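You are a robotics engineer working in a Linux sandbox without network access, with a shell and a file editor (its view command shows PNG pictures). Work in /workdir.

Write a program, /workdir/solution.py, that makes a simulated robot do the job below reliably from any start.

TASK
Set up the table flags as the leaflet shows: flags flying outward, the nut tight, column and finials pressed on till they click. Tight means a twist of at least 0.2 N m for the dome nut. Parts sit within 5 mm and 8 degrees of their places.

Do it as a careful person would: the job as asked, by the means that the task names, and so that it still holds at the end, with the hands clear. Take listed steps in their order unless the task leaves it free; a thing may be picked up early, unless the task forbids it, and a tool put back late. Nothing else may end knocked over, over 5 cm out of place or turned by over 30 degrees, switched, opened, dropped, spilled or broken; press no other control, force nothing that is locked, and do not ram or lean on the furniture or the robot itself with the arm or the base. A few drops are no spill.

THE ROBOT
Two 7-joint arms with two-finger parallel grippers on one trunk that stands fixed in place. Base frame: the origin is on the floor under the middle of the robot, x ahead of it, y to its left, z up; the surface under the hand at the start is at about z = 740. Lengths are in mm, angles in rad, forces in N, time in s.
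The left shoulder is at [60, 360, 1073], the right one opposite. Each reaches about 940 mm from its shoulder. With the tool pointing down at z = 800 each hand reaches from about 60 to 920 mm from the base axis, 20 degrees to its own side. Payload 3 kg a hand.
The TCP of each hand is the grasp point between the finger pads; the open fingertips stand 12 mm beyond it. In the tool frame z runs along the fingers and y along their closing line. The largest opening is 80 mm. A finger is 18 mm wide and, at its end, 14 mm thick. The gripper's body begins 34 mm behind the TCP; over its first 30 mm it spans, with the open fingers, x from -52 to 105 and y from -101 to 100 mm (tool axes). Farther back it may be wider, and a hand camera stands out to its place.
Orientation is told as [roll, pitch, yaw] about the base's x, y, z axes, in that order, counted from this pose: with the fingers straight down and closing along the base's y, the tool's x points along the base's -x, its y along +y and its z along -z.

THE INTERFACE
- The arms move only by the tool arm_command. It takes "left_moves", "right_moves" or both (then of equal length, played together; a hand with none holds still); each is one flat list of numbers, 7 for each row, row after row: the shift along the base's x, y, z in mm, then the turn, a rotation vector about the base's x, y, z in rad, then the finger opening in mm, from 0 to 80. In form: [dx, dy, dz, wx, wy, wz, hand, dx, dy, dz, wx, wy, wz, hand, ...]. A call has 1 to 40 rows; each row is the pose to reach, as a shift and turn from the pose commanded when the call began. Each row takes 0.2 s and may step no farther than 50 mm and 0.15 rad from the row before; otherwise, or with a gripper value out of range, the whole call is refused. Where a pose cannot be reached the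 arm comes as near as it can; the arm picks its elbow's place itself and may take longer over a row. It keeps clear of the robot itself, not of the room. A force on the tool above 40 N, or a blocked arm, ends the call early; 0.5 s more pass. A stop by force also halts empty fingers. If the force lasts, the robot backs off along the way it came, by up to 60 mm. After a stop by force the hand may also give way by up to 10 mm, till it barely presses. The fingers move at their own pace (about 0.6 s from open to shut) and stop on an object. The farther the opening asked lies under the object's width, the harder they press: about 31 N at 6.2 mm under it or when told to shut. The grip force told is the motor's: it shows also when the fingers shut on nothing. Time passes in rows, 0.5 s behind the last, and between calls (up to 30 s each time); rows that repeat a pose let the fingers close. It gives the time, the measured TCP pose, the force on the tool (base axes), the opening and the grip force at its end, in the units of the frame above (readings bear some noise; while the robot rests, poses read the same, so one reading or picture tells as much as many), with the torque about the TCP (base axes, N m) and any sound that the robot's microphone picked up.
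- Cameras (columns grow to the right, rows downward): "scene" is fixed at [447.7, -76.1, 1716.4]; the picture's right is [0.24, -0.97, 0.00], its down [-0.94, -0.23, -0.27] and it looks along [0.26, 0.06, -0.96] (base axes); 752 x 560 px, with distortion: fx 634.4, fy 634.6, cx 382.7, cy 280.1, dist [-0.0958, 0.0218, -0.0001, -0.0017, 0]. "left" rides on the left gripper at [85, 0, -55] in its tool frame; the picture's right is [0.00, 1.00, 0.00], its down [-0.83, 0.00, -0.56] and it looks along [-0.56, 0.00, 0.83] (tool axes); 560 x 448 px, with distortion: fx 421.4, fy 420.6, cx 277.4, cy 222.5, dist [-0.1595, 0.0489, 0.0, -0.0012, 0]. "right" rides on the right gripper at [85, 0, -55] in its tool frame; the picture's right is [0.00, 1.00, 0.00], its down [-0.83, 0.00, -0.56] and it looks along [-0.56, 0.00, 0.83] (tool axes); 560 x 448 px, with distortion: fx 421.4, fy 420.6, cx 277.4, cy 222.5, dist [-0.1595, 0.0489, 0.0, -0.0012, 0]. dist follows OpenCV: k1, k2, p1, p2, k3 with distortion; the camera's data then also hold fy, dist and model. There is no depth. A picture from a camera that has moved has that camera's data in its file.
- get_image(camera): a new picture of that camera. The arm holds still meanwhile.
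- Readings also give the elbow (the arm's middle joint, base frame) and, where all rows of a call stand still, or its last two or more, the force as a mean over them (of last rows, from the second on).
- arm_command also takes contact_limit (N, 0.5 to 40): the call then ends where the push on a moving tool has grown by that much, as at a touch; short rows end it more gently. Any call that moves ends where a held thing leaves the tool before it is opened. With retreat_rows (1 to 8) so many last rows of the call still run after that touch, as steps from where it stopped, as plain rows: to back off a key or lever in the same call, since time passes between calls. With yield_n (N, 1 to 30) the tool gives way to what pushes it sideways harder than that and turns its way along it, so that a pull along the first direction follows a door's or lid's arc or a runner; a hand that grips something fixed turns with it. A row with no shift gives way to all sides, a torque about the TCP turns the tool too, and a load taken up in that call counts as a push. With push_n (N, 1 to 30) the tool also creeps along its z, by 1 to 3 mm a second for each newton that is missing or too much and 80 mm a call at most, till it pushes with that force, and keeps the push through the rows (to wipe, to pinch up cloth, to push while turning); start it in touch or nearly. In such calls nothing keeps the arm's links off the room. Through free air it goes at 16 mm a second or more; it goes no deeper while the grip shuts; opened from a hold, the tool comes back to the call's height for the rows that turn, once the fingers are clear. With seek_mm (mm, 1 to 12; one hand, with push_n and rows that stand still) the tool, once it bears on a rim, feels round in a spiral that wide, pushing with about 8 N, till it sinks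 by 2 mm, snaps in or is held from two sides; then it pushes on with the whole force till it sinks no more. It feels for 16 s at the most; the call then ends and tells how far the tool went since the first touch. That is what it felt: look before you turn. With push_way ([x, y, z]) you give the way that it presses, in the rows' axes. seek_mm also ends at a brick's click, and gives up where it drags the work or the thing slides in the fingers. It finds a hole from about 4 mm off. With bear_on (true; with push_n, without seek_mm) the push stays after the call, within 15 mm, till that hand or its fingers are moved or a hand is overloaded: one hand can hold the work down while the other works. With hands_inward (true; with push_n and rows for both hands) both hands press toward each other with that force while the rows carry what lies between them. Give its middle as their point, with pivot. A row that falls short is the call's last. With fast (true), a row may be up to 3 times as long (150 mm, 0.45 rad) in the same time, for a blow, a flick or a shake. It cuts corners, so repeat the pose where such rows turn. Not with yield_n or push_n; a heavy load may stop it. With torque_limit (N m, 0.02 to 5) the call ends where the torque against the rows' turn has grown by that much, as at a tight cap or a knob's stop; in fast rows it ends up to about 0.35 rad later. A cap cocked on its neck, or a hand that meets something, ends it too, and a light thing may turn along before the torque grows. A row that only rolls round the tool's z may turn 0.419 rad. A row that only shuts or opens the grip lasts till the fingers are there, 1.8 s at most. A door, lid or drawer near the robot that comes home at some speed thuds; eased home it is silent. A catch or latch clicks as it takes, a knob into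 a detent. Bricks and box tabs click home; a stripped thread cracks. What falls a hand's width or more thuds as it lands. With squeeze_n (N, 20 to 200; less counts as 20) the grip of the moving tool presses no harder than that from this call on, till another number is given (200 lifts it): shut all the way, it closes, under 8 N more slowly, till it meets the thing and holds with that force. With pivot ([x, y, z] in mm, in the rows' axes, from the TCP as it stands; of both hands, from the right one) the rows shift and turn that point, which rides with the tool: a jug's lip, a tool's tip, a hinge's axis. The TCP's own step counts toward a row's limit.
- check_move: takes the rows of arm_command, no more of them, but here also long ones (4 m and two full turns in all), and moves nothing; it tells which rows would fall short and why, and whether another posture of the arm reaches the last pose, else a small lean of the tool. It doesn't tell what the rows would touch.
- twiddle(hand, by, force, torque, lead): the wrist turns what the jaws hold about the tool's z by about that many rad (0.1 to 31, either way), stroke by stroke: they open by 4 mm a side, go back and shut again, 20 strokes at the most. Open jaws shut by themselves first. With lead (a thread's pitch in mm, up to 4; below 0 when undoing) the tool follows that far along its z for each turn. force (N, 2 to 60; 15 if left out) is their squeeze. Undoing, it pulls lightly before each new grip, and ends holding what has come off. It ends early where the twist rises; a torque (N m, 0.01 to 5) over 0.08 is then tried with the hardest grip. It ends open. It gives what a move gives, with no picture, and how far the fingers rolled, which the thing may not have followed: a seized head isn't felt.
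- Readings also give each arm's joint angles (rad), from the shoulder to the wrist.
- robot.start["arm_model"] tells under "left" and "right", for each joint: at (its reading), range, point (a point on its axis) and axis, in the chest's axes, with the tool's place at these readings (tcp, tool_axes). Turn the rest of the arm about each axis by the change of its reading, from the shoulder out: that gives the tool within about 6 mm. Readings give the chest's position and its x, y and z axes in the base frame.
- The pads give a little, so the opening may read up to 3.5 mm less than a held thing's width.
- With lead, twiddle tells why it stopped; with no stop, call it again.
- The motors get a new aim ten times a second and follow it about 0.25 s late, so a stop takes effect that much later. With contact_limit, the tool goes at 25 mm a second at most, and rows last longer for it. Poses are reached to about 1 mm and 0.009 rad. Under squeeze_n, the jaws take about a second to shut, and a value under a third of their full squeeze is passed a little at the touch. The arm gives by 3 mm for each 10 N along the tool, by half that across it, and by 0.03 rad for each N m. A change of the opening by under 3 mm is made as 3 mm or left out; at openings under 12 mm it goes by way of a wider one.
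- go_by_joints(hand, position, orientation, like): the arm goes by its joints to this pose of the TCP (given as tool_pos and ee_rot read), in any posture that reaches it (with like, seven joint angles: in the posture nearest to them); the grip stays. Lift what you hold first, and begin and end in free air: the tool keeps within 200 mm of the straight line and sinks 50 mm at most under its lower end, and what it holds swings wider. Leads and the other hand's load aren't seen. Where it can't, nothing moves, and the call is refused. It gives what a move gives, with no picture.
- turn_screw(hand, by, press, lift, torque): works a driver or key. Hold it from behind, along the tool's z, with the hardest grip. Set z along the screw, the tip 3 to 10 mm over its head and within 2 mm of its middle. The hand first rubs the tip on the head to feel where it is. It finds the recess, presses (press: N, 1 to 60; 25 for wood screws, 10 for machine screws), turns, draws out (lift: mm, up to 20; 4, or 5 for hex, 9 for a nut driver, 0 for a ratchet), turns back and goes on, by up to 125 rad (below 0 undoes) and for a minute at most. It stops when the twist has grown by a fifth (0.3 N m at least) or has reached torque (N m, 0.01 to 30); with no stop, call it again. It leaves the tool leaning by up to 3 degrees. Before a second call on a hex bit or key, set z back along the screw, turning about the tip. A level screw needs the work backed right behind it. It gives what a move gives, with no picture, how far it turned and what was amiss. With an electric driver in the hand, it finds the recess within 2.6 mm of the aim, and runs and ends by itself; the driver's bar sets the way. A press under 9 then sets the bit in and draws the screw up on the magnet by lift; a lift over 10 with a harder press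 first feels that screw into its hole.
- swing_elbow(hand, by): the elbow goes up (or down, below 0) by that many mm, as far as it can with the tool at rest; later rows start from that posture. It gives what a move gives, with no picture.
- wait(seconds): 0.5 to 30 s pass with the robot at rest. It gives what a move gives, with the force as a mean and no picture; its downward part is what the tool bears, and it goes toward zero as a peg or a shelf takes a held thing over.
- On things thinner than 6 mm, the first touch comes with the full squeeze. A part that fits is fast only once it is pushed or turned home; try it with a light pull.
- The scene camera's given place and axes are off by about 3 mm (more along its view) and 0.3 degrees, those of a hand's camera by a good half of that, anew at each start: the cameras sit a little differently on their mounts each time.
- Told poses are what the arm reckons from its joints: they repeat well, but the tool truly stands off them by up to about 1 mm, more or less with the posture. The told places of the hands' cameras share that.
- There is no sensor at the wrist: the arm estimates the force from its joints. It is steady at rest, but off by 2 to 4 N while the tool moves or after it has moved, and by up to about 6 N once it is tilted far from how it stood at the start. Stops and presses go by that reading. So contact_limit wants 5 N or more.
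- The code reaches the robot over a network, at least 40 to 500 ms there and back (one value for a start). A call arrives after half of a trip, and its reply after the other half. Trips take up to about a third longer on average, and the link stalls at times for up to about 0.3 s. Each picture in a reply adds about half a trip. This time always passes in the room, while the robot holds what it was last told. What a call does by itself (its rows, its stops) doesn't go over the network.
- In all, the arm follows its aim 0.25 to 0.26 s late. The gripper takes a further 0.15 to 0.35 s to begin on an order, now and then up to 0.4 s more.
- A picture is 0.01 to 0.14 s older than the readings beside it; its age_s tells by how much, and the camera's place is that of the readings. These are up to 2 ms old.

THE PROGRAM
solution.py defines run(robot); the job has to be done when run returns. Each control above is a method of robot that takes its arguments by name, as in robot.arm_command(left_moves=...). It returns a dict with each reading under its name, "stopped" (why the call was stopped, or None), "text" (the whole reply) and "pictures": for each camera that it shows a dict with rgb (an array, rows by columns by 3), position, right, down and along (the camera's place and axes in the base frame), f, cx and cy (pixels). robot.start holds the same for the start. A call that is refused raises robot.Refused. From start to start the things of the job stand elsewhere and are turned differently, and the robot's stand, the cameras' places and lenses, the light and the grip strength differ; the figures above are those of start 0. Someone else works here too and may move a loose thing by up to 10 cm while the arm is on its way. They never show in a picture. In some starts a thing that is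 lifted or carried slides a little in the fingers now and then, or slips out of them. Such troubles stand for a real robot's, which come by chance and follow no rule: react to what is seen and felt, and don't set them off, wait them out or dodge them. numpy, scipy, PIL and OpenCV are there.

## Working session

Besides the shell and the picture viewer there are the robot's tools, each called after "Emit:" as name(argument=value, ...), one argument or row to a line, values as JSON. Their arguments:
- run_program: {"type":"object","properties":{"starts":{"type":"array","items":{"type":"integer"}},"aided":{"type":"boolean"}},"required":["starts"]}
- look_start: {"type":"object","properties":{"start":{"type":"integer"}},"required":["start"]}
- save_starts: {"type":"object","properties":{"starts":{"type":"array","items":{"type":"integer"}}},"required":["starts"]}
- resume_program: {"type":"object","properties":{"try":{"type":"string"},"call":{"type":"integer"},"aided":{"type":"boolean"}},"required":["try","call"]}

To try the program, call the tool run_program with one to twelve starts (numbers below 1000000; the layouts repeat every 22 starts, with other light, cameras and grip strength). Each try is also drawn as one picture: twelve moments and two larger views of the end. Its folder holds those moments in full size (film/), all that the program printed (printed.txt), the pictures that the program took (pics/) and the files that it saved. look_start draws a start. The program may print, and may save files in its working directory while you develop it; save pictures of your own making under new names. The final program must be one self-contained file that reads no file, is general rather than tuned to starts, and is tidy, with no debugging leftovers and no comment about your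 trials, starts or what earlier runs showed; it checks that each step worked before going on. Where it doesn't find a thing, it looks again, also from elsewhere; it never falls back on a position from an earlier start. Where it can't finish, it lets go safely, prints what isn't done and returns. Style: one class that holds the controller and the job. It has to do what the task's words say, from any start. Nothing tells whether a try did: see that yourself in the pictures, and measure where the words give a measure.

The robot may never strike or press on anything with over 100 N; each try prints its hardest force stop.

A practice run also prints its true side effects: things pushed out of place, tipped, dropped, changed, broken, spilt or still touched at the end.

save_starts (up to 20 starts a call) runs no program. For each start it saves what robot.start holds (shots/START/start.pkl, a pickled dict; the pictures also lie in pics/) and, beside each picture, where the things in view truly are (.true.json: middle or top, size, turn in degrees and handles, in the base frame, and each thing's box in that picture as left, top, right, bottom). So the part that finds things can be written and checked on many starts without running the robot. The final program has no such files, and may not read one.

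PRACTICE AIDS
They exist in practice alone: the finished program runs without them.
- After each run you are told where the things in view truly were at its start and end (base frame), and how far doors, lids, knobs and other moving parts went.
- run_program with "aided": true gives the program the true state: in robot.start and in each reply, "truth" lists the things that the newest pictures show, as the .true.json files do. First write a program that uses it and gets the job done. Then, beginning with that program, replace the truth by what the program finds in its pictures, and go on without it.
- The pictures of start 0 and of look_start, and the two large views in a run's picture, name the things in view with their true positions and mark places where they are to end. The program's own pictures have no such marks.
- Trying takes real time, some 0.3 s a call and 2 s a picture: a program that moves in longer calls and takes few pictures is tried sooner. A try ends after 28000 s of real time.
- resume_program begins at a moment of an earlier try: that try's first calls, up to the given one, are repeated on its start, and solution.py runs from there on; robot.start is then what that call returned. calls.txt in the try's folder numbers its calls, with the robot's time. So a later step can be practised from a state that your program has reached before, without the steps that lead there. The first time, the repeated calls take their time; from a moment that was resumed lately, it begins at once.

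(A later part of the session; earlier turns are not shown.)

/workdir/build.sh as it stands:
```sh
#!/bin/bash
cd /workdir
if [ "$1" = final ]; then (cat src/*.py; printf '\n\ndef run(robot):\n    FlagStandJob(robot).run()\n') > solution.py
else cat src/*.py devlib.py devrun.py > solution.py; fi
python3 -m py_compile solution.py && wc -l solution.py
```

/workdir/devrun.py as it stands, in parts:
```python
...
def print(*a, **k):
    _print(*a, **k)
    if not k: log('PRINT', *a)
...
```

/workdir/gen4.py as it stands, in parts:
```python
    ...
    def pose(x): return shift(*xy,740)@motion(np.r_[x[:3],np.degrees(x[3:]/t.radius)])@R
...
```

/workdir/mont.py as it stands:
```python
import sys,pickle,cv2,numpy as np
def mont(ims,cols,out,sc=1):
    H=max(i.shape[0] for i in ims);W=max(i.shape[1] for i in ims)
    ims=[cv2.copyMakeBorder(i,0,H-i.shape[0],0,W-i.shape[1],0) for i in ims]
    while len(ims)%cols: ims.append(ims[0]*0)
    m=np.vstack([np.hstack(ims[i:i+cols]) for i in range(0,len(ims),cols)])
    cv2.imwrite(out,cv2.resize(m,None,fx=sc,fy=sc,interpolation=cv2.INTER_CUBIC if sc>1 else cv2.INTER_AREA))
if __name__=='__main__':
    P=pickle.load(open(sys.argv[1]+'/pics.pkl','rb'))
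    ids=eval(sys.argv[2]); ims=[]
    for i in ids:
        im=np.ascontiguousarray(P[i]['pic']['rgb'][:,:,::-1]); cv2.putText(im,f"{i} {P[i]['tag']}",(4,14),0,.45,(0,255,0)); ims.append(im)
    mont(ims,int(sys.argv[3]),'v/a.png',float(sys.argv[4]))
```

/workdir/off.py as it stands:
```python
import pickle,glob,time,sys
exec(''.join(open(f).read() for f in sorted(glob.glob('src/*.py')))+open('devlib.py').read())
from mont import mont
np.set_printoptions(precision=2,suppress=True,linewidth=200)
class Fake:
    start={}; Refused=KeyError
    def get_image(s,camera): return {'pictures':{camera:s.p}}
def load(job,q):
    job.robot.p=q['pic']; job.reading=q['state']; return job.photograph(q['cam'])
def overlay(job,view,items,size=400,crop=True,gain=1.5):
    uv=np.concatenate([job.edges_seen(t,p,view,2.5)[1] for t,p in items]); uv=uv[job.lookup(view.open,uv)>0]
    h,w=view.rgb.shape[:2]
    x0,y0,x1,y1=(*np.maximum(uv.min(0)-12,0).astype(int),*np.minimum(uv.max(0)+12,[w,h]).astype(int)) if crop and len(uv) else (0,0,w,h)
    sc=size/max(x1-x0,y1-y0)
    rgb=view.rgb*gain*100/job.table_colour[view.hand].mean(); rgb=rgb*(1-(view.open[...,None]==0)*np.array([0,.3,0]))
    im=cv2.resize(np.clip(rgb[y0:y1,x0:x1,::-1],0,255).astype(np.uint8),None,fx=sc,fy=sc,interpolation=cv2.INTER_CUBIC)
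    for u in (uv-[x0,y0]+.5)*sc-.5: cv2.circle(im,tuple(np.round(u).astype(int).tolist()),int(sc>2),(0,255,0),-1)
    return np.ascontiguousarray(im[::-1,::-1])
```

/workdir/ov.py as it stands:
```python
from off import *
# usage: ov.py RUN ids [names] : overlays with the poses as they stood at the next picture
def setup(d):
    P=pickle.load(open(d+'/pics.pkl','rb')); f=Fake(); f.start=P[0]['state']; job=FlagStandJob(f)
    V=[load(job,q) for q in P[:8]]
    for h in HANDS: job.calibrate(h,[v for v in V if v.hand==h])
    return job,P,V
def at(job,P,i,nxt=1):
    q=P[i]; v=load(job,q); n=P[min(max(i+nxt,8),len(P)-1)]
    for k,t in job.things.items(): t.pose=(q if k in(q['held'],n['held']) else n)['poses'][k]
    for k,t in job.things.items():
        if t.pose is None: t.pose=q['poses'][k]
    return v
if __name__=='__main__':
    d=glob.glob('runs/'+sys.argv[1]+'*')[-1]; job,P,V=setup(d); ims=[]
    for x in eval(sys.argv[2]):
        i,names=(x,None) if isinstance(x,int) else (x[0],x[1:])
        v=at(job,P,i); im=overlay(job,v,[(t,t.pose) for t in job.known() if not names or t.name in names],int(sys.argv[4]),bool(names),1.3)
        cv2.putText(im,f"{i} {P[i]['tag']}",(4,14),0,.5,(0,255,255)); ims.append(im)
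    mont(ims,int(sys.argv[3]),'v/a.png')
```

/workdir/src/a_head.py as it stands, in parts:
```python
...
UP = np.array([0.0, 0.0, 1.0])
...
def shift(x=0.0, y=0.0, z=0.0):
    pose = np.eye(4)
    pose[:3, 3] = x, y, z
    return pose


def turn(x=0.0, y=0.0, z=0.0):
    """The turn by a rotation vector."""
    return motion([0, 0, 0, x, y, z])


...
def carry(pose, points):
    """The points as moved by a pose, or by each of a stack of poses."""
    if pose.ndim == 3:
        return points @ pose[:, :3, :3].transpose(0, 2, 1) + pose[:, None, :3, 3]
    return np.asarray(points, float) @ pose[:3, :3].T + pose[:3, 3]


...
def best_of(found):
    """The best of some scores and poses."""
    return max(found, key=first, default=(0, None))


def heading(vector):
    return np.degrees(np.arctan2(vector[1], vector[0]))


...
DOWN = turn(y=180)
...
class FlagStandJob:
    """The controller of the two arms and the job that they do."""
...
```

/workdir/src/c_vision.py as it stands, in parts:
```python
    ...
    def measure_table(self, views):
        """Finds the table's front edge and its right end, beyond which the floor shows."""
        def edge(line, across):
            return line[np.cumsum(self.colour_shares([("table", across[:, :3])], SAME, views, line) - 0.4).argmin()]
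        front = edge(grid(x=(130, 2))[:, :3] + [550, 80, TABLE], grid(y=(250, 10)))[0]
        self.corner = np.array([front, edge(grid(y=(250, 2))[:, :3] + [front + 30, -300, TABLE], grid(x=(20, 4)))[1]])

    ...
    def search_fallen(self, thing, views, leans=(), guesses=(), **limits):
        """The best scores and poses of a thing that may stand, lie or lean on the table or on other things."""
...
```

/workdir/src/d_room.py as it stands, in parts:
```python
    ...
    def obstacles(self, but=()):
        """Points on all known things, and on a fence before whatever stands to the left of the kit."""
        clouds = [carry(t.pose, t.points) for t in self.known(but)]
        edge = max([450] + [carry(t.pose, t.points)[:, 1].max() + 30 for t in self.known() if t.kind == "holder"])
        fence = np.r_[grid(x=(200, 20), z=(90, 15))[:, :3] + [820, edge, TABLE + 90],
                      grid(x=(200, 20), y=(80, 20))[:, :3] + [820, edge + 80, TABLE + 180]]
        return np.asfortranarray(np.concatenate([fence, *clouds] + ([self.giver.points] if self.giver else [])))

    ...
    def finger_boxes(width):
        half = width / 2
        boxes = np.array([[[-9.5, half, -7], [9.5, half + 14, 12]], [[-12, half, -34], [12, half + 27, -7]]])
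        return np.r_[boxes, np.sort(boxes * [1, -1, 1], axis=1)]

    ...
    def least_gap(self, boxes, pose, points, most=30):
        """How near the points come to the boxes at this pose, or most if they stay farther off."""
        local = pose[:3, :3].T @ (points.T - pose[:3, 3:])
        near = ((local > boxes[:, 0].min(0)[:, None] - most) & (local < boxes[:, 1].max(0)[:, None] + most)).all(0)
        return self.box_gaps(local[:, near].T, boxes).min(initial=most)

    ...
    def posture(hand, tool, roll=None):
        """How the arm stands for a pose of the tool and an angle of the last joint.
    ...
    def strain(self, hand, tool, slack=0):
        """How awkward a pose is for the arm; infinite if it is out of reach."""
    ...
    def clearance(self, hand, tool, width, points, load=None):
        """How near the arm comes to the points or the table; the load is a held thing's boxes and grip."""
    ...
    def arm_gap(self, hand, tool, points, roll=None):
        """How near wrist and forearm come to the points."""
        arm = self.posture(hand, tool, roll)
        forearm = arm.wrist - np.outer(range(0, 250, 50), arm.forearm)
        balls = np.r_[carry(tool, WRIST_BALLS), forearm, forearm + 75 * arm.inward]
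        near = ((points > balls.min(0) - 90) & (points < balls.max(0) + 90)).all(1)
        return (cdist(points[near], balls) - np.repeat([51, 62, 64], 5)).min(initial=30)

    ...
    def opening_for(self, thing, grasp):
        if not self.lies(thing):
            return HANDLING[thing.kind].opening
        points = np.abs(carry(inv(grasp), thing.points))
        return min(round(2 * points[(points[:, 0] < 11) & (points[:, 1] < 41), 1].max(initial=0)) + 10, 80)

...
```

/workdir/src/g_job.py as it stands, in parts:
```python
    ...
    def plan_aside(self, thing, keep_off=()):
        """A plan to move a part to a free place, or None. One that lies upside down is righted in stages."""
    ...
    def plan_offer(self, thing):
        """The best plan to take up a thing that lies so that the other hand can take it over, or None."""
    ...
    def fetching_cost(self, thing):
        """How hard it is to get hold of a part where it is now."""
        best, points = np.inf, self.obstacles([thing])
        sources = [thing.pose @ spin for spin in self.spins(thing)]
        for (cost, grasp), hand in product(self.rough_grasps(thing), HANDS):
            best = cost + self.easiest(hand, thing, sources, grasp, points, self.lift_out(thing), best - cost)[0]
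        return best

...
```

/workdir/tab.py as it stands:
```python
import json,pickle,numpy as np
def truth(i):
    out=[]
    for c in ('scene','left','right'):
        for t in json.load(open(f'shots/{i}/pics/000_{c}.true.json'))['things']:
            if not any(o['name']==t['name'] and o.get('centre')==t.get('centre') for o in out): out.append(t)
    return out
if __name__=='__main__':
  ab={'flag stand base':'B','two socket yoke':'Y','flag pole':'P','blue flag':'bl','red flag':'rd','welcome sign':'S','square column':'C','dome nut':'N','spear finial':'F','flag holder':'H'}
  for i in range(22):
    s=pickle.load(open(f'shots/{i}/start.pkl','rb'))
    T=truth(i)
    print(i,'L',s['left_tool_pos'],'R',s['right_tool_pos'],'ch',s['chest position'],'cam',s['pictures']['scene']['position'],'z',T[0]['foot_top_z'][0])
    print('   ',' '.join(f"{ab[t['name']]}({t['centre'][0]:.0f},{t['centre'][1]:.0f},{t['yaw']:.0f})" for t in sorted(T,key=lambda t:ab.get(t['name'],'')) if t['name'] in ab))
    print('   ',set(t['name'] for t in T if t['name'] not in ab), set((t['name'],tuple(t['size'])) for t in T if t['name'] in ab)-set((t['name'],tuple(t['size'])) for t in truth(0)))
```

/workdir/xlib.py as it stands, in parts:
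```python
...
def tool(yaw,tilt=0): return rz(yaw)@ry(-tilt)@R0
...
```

View /workdir/runs/047_start225/film.png

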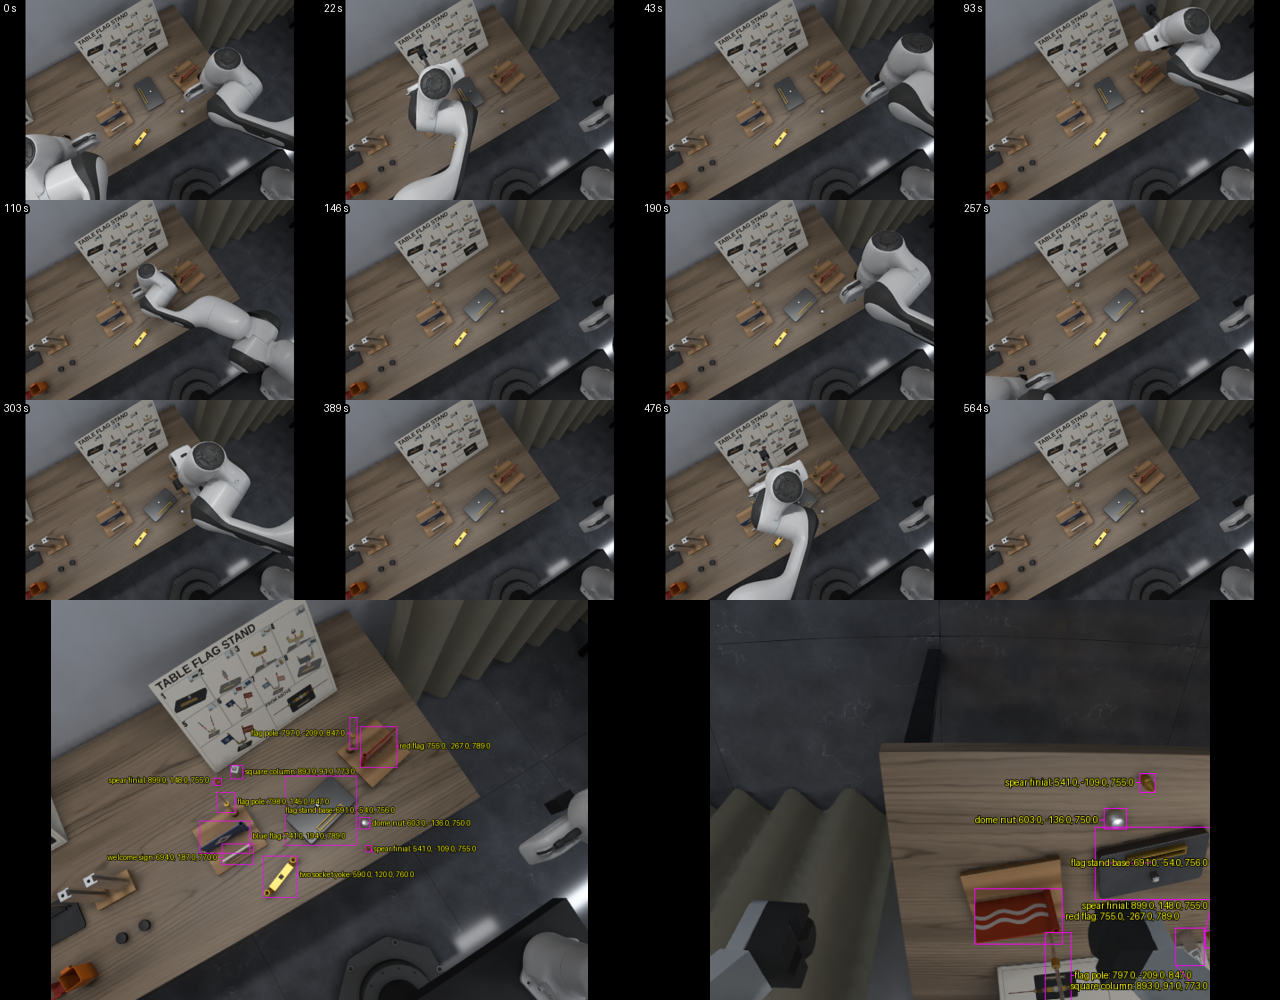

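View /workdir/runs/047_start227/film.png

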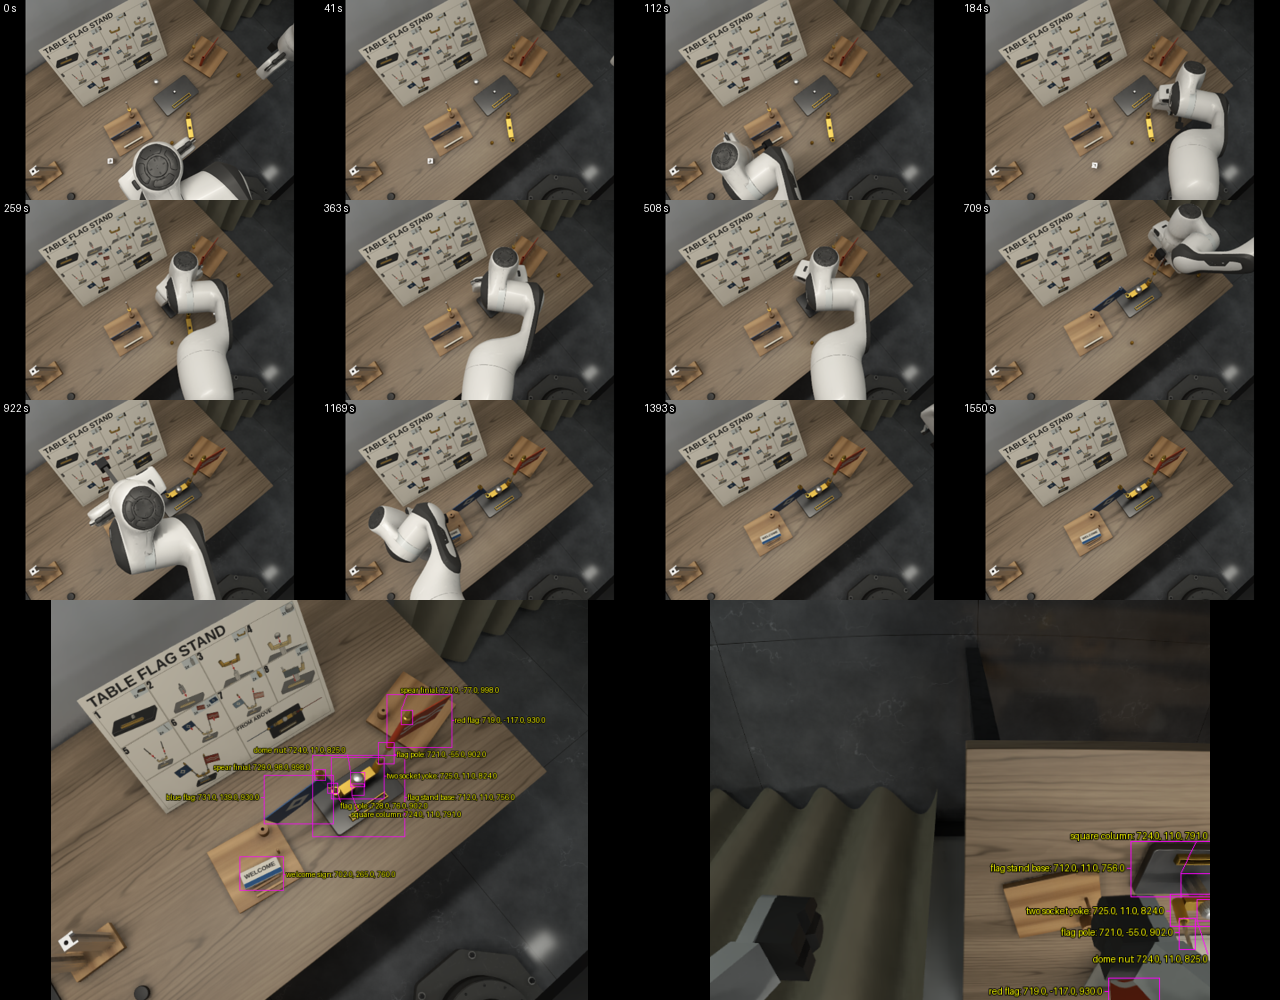

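```bash
cd /workdir && cp solution.py final_v2.py && ./build.sh && cat lay.py && head -40 devrun.py
```

```text
2199 solution.py
from off import *
from tab import truth
def world(i):
    f=Fake(); f.start=pickle.load(open(f'shots/{i}/start.pkl','rb'))
    f.Refused=KeyError; job=FlagStandJob(f); T=truth(i); tp=true_poses(T)
    for n,t in job.things.items(): t.pose=true_of(tp,n)
    for h in HANDS: job.things[h+' holder'].pose=job.things[h+' flag'].pose@inv(HOLDER_PIN[h])
    L=[t for t in T if t['name']=='leaflet' and t['centre'][1]<400]
    if L: job.things['leaflet'].pose=shift(*L[0]['centre'][:2],740)@turn(z=L[0]['yaw'])
    return job,T
if __name__=='__main__':
    for i in range(22):
        job,T=world(i); print(i,[(t['name'][:8],t['centre'][:2],t['yaw']) for t in T if 'centre' in t and t['name'] in('leaflet','grooved post','thumb nut')])

import pickle, time, traceback
np.set_printoptions(precision=1, suppress=True, linewidth=200)
class Spy:
    def __init__(s, robot):
        s.r = robot; s.start = robot.start; s.Refused = robot.Refused; s.n = 0; s.truth = robot.start.get('truth')
    def __getattr__(s, name):
        def call(**k):
            s.n += 1; r = getattr(s.r, name)(**k); s.last = r
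            if 'truth' in r and name == 'get_image': s.truth = r['truth']
            ex = [x[:170] for x in r['text'].split('\n') if name != 'get_image' and not x.startswith(('left_', 'right_', 'chest', 'time', 'left joints', 'right joints', 'stops so far'))]
            if ex: log('   !', s.n, ex)
            return r
        return call
LOG = open('log.txt', 'w')
def log(*a): print(*a, file=LOG, flush=True)
_print = print
def print(*a, **k):
    _print(*a, **k)
    if not k: log('PRINT', *a)
def brief(a):
    if isinstance(a, Record): return getattr(a, 'name', None) or (f"plan({a.hand},{a.cost:.1f},tilt {np.degrees(np.arccos(np.clip(-a.grasp[2,2],-1,1))):.0f})" if hasattr(a, 'grasp') else 'rec')
    if isinstance(a, np.ndarray) and a.shape == (4, 4): return f"{a[:3,3]}/{heading(a[:,0]):.0f}"
    if isinstance(a, (list, tuple)): return '[' + ','.join(brief(x) for x in a[:2]) + ']'
    if isinstance(a, float): return f'{a:.2f}'
    return str(a)[:40]
class Dev(FlagStandJob):
    pics = []; tag = ''
    def photograph(self, hand):
        v = super().photograph(hand)
        self.pics.append(dict(tag=self.tag, cam=hand, pic=self.robot.last['pictures'][hand], truth=self.robot.last.get('truth'), call=self.robot.n,
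                              state={k: x for k, x in self.reading.items() if k not in ('pictures', 'truth', 'arm_model')},
                              poses={n: t.pose for n, t in self.things.items()}, held=self.held[hand] and self.held[hand].name))
        v.n = len(self.pics) - 1
        return v
    def errors(self, things):
        tp = true_poses(self.robot.truth); out = []
        for t in things:
            if t.pose is None or t.kind == 'leaflet': continue
            c = np.array(CENTRES[t.kind]); T = true_of(tp, t.name, t.pose)
```

Emit:
run_program(
  starts=[225,227],
  aided=true,
)

```text
start 225: the program ran to its end; ended at 552 s after 159 calls; force stops 0; side effects: none; picture: runs/048_start225/film.png
truly, at the start (base frame, mm): flag stand base middle [776.0, -31.0, 756.0], turned -180.0 degrees; two socket yoke middle [590.0, 120.0, 760.0], turned 112.0 degrees; flag pole middle [798.0, 145.0, 847.0], turned -87.0 degrees; blue flag middle [741.0, 194.0, 789.0], turned 93.0 degrees; flag pole middle [797.0, -209.0, 847.0], turned -77.0 degrees; red flag middle [755.0, -267.0, 789.0], turned -77.0 degrees; welcome sign middle [694.0, 187.0, 770.0], turned -87.0 degrees; square column middle [893.0, 91.0, 773.0], turned 139.0 degrees; dome nut middle [603.0, -136.0, 750.0], turned 81.0 degrees; spear finial middle [899.0, 148.0, 755.0], turned 69.0 degrees; spear finial middle [541.0, -109.0, 755.0], turned 7.0 degrees; flag holder middle [759.0, -261.0, 763.0], turned -77.0 degrees; grooved post middle [775.0, 481.0, 834.0], turned -90.0 degrees; flag holder middle [746.0, 189.0, 763.0], turned -87.0 degrees; thumb nut middle [655.0, 480.0, 748.0], turned 180.0 degrees; grooved post middle [775.0, 546.0, 834.0], turned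 -90.0 degrees
truly, at the end (base frame, mm): flag stand base middle [690.0, -55.0, 756.0], turned -75.0 degrees; two socket yoke middle [590.0, 120.0, 760.0], turned 112.0 degrees; flag pole middle [798.0, 145.0, 847.0], turned -87.0 degrees; blue flag middle [741.0, 194.0, 789.0], turned 93.0 degrees; flag pole middle [797.0, -209.0, 847.0], turned -77.0 degrees; red flag middle [755.0, -267.0, 789.0], turned -77.0 degrees; welcome sign middle [694.0, 187.0, 770.0], turned -87.0 degrees; square column middle [893.0, 91.0, 773.0], turned 139.0 degrees; dome nut middle [603.0, -136.0, 750.0], turned 81.0 degrees; spear finial middle [899.0, 148.0, 755.0], turned 69.0 degrees; spear finial middle [541.0, -109.0, 755.0], turned 7.0 degrees
no hand can move the column
no hand can move the column
no hand can move the column
no hand can move the column
no hand can move the column
Not done: the column is not fitted, the yoke is not fitted, the nut is not fitted, the left pole is not fitted, the right pole is not fitted, the left flag is not fitted, the right flag is not fitted, the left finial is not fitted, the right finial is not fitted, the sign is not fitted, the nut is not tight

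start 227: the program ran to its end; ended at 990 s after 459 calls; force stops 0; side effects: none; picture: runs/048_start227/film.png
truly, at the start (base frame, mm): flag stand base middle [727.0, 16.0, 756.0], turned -90.0 degrees; two socket yoke middle [587.0, 58.0, 760.0], turned -30.0 degrees; flag pole middle [769.0, 209.0, 847.0], turned -97.0 degrees; blue flag middle [721.0, 267.0, 789.0], turned 83.0 degrees; flag pole middle [823.0, -144.0, 847.0], turned -73.0 degrees; red flag middle [785.0, -205.0, 789.0], turned -73.0 degrees; welcome sign middle [674.0, 268.0, 770.0], turned -97.0 degrees; square column middle [669.0, 379.0, 773.0], turned 56.0 degrees; dome nut middle [825.0, 45.0, 750.0], turned 99.0 degrees; spear finial middle [584.0, 151.0, 755.0], turned 6.0 degrees; spear finial middle [634.0, -254.0, 755.0], turned -140.0 degrees; flag holder middle [788.0, -199.0, 763.0], turned -73.0 degrees; flag holder middle [725.0, 262.0, 763.0], turned -97.0 degrees
truly, at the end (base frame, mm): flag stand base middle [713.0, 11.0, 756.0], turned -93.0 degrees; two socket yoke middle [725.0, 11.0, 824.0], turned -93.0 degrees; flag pole middle [728.0, 76.0, 902.0], turned -107.0 degrees; blue flag middle [731.0, 139.0, 930.0], turned 87.0 degrees; flag pole middle [722.0, -55.0, 902.0], turned -92.0 degrees; red flag middle [720.0, -117.0, 930.0], turned -92.0 degrees; welcome sign middle [679.0, 14.0, 776.0], turned -93.0 degrees; square column middle [725.0, 11.0, 791.0], turned -2.0 degrees; dome nut middle [725.0, 11.0, 825.0], turned 166.0 degrees; spear finial middle [729.0, 98.0, 998.0], turned -46.0 degrees; spear finial middle [721.0, -77.0, 998.0], turned -75.0 degrees
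the yoke has slid in the fingers
The table flags are set up.
```

```bash
cd /workdir && export OMP_NUM_THREADS=1 && cat > z1.py <<'E'
from off import *
def state(d,i=8):
    P=pickle.load(open(d+'/pics.pkl','rb')); f=Fake(); f.start=P[0]['state']; job=FlagStandJob(f)
    for k,t in job.things.items(): t.pose=P[i]['poses'][k]
    job.corner=np.array([501.,-350]); return job,P
if __name__=='__main__':
  for d in sorted(glob.glob('runs/0[2-4]*')):
    if int(d.split('start')[1])%22!=5 or not glob.glob(d+'/pics.pkl'): continue
    job,P=state(d); T=job.things; L=[t for q in P[:8] for t in q['truth'] or [] if t['name']=='leaflet' and t['centre'][1]<300][:1]
    print(d,P[0]['state']['chest position'],'leaf',T['leaflet'].pose[:2,3].round(1),round(heading(T['leaflet'].pose[:,0]),1),[(t['centre'][:2],t['yaw']) for t in L],'col',T['column'].pose[:2,3].round(1),round(heading(T['column'].pose[:,0])%90),'pole',carry(T['left pole'].pose,190*UP)[:2].round(1),round(job.fetching_cost(T['column']),1))
E
python3 z1.py; grep -h "pick(column" runs/0[2-4]*_start{5,27,115,203}/log.txt 2>/dev/null | awk '{print $2,$5,$6}' | tr '\n' ' '
```

```text
p8 plan(left,32.4,tilt 25)) p14 plan(left,3.2,tilt 0)) p8 plan(left,35.5,tilt 25)) p14 plan(left,3.3,tilt 0)) p8 plan(left,34.5,tilt 25)) p14 plan(left,3.3,tilt 0)) p8 plan(left,36.6,tilt 25)) p20 plan(left,38.9,tilt 25)) p35 plan(left,3.3,tilt 0)) p8 plan(left,37.2,tilt 25)) p14 plan(left,3.3,tilt 0)) p8 plan(left,37.0,tilt 25)) p20 plan(left,39.5,tilt 25)) p26 plan(left,3.3,tilt 0)) p8 plan(left,36.9,tilt 25)) p12 plan(left,0.5,tilt 25)) p16 plan(left,3.2,tilt 0)) Traceback (most recent call last):
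  File "/workdir/z1.py", line 9, in <module>
    job,P=state(d); T=job.things; L=[t for q in P[:8] for t in q['truth'] or [] if t['name']=='leaflet' and t['centre'][1]<300][:1]
          ~~~~~^^^
  File "/workdir/z1.py", line 4, in state
    for k,t in job.things.items(): t.pose=P[i]['poses'][k]
                                          ~^^^
IndexError: list index out of range
```

```bash
cd /workdir && export OMP_NUM_THREADS=1 && sed -i "s#'runs/0\[2-4\]\*'#'runs/0[34]*'#; s#^    job,P=state(d); T=#    try: job,P=state(d)\n    except IndexError: continue\n    T=#" z1.py && python3 z1.py
```

```text
runs/032_start115 [0.0, -0.1, 1072.9] leaf [1044.9  -52.2] -83.0 [([1045.0, -53.0], -83.0)] col [891.9  91.8] 47 pole [799. 143.] 36.5
runs/034_start115 [0.0, -0.1, 1072.9] leaf [1044.9  -52.3] -83.0 [([1045.0, -53.0], -83.0)] col [891.9  91.6] 47 pole [799.1 143. ] 37.1
runs/038_start203 [-0.1, 0.0, 1073.0] leaf [1045.9  -53.5] -83.1 [([1045.0, -53.0], -83.0)] col [892.8  90.8] 48 pole [799.1 142.2] 36.8
runs/045_start115 [0.0, -0.1, 1072.9] leaf [1044.9  -52.5] -83.0 [([1045.0, -53.0], -83.0)] col [891.9  91.7] 47 pole [799.  142.9] 36.9
runs/048_start225 [0.2, 0.1, 1073.1] leaf [1045.8  -55.2] -83.1 [([1045.0, -53.0], -83.0)] col [892.8  89.3] 49 pole [799.2 141.5] inf
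```

```bash
cd /workdir && export OMP_NUM_THREADS=1 && cat > z2.py <<'E'
from z1 import *
for d in ('runs/048_start225','runs/045_start115'):
    job,P=state(d); T=job.things; t=T['column']; rows=[]
    clouds={k:np.asfortranarray(carry(T[k].pose,T[k].points)) for k in ('leaflet','left pole')}
    for z,yaw,tilt in product((64.5,),range(0,360,3),np.arange(-50,51,1.25)):
        g=shift(z=z)@turn(z=yaw)@turn(y=tilt)@shift(7*np.sin(np.radians(tilt)),0,5.5)@DOWN; tool=t.pose@g
        a=job.posture('left',tool)
        if job.strain('left',tool,10)==np.inf: continue
        ats=(tool,shift(z=12)@tool,tool@shift(z=-25))
        rows.append([yaw,tilt,a.stretch,a.bend,a.swing,a.sideways,job.strain('left',tool),*[min(job.clearance('left',x,36,c) for x in ats) for c in clouds.values()],min(job.arm_gap('left',x,clouds['left pole']) for x in ats)])
    R=np.array(rows); R=R[np.argsort(-R[:,7:9].min(1))]
    print(d,len(R)); print(R[:6]); print(R[R[:,6]<np.inf][:8])
E
python3 z2.py
```

```text
runs/048_start225 916
[[129.    22.5  721.38  48.56   0.27   6.64    inf   7.82   6.41   6.41]
 [132.    23.75 719.68  47.92   0.35   8.29    inf   9.64   5.86   7.49]
 [129.    23.75 718.49  44.44   0.25   7.02    inf   9.82   4.52   4.52]
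 [132.    25.   716.95  42.04   0.29   8.75  13.15  11.71   4.04   6.02]
 [126.    22.5  720.44  47.99   0.23   5.41    inf   7.17   3.83   3.83]
 [135.    23.75 721.06  48.78   0.4    9.54    inf   9.48   2.89  10.58]]
[[132.    25.   716.95  42.04   0.29   8.75  13.15  11.71   4.04   6.02]
 [129.    25.   715.72  40.28   0.23   7.41  12.6   12.09   2.82   2.82]
 [132.    26.25 714.35  38.73   0.28   9.21  12.14  13.98   1.46   4.74]
 [129.    26.25 713.07  37.16   0.23   7.8   11.57  14.51   1.31   1.31]
 [129.    27.5  710.54  34.42   0.24   8.19  10.58  17.     0.02   0.02]
 [126.    25.   714.7   38.94   0.18   6.05  12.14  11.46  -0.23  -0.23]
 [135.    26.25 715.84  40.7    0.34  10.59  12.8   14.18  -0.49   8.28]
 [123.    23.75 716.73  41.45   0.14   4.42  12.88   8.42  -0.91  -0.91]]
runs/045_start115 967
[[ 45.    22.5  721.49  49.57   0.34   8.38    inf   7.18   6.58   9.37]
 [ 42.    22.5  720.27  48.84   0.29   7.19    inf   7.8    6.57   6.57]
 [ 39.    21.25 722.27  49.66   0.22   5.63    inf   5.83   6.07   6.07]
 [ 42.    23.75 717.41  43.42   0.25   7.61  13.28   9.81   4.81   4.81]
 [ 39.    22.5  719.25  47.1    0.23   5.98    inf   7.27   3.91   3.91]
 [ 45.    23.75 718.68  45.79   0.31   8.87    inf   9.08   3.9    7.84]]
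[[ 42.    23.75 717.41  43.42   0.25   7.61  13.28   9.81   4.81   4.81]
 [ 42.    25.   714.66  39.85   0.24   8.03  12.21  12.08   3.23   3.23]
 [ 45.    25.   715.98  41.59   0.29   9.36  12.79  11.31   2.18   6.49]
 [ 39.    23.75 716.33  41.83   0.2    6.33  12.8    9.27   1.91   1.91]
 [ 42.    26.25 712.03  36.92   0.24   8.45  11.18  14.3    1.85   1.85]
 [ 45.    26.25 713.41  38.54   0.29   9.85  11.79  13.7    0.34   5.34]
 [ 39.    25.   713.54  38.48   0.19   6.68  11.7   11.56   0.09   0.09]
 [ 42.    27.5  709.52  34.3    0.25   8.87  10.21  16.54  -0.64   0.69]]
```

```bash
cd /workdir && export OMP_NUM_THREADS=1 && ls runs/047_start227/pics/*.png | tail -62 | xargs -n1 basename | sed 's/.png//; s/_left/l/; s/_right/r/' | tr '\n' ' '; cat $(ls runs/047_start227/pics/*.json | tail -1); sed -n 600,604p runs/047_start227/calls.txt
```

```text
392l 395l 411l 418r 420r 428r 430r 447r 453l 455l 464l 466l 469l 472l 480r 482r 485r 487r 496l 498l 502l 504l 509l 511l 514l 516l 525r 527r 531r 533r 542l 544l 549l 551l 554l 556l 564r 566r 570r 572r 581l 583l 590l 592l 595l 597l 604r 606r 609r 611r 622l 624l 629l 631l 634l 636l 643r 645r 649r 651r 661l 663l {"position": [688.5, 202.3, 862.7], "right": [-0.7685, 0.5872, 0.254], "down": [0.6397, 0.7135, 0.2859], "along": [-0.0134, 0.3822, -0.924], "f": 421.4, "cx": 277.4, "cy": 222.5, "fy": 420.6, "dist": [-0.1595, 0.0489, 0.0, -0.0012, 0], "model": "radial", "age_s": 0.028}600 1523.7 s arm_command
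601 1529.1 s arm_command
602 1531.8 s arm_command
603 1533.3 s arm_command
604 1533.6 s get_image
```

```bash
cd /workdir && export OMP_NUM_THREADS=1 && cat > z3.py <<'E'
from ov import *
import json
job,P,V=setup('runs/048_start227')
for k,t in job.things.items(): t.pose=P[-1]['poses'][k]
job.measure_table(V)
def pic(n,width=80):
    f=glob.glob(f'runs/047_start227/pics/{n}_*.json')[0]; p=json.load(open(f)); p['rgb']=cv2.imread(f[:-4]+'png')[...,::-1]; h=f.split('_')[-1][:-5]
    st=dict(P[-1]['state']); st[h+'_width']=width
    return load(job,dict(pic=p,state=st,cam=h))
S=job.things['sign']; S.pose=None; H=job.things['left holder']
vs=[pic(496),pic(498)]
s,pose=best_of(job.search_fallen(S,vs,around=shift(702,265,740),reach=45)); print(s,pose,inv(H.pose)@pose); S.pose=pose
pickle.dump({k:t.pose for k,t in job.things.items()},open('z3.pkl','wb'))
ims=[overlay(job,v,[(S,pose),(H,H.pose)],500,False,1.3) for v in vs+[pic(n,46) for n in (504,544,583,624,663)]]; mont(ims,4,'v/a.png')
for i in range(3):
    p=job.plan_offer(S); q=job.plan_aside(S)
    for x in (p,q):
        if x: print(round(x.cost),x.hand,job.opening_for(S,x.grasp),(inv(H.pose)@x.source@x.grasp)[:3,[1,2,3]].T.ravel(),job.least_gap(job.finger_boxes(job.opening_for(S,x.grasp)),x.source@x.grasp,job.obstacles([S])))
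    job.balked.append(q.source@q.grasp)
E
python3 z3.py
```

```text
0.738044704214024 [[  0.19   0.27   0.94 685.02]
 [  0.98  -0.05  -0.19 268.28]
 [ -0.     0.96  -0.28 762.7 ]
 [  0.     0.     0.     1.  ]] [[ -1.     0.02   0.07  -1.28]
 [  0.08   0.28   0.96 -39.95]
 [ -0.     0.96  -0.28  22.7 ]
 [  0.     0.     0.     1.  ]]
52 left 46 [  0.07   0.96  -0.28   0.15  -0.29  -0.95 -36.1  -16.98  27.99] -2.7070492827873895
52 left 57 [ -0.36   0.9   -0.25  -0.02  -0.28  -0.96   0.21 -20.12  26.6 ] -2.284629837329227
55 left 46 [  0.07   0.96  -0.28   0.32  -0.29  -0.9   35.3  -22.05  29.04] -2.084509287949878
```

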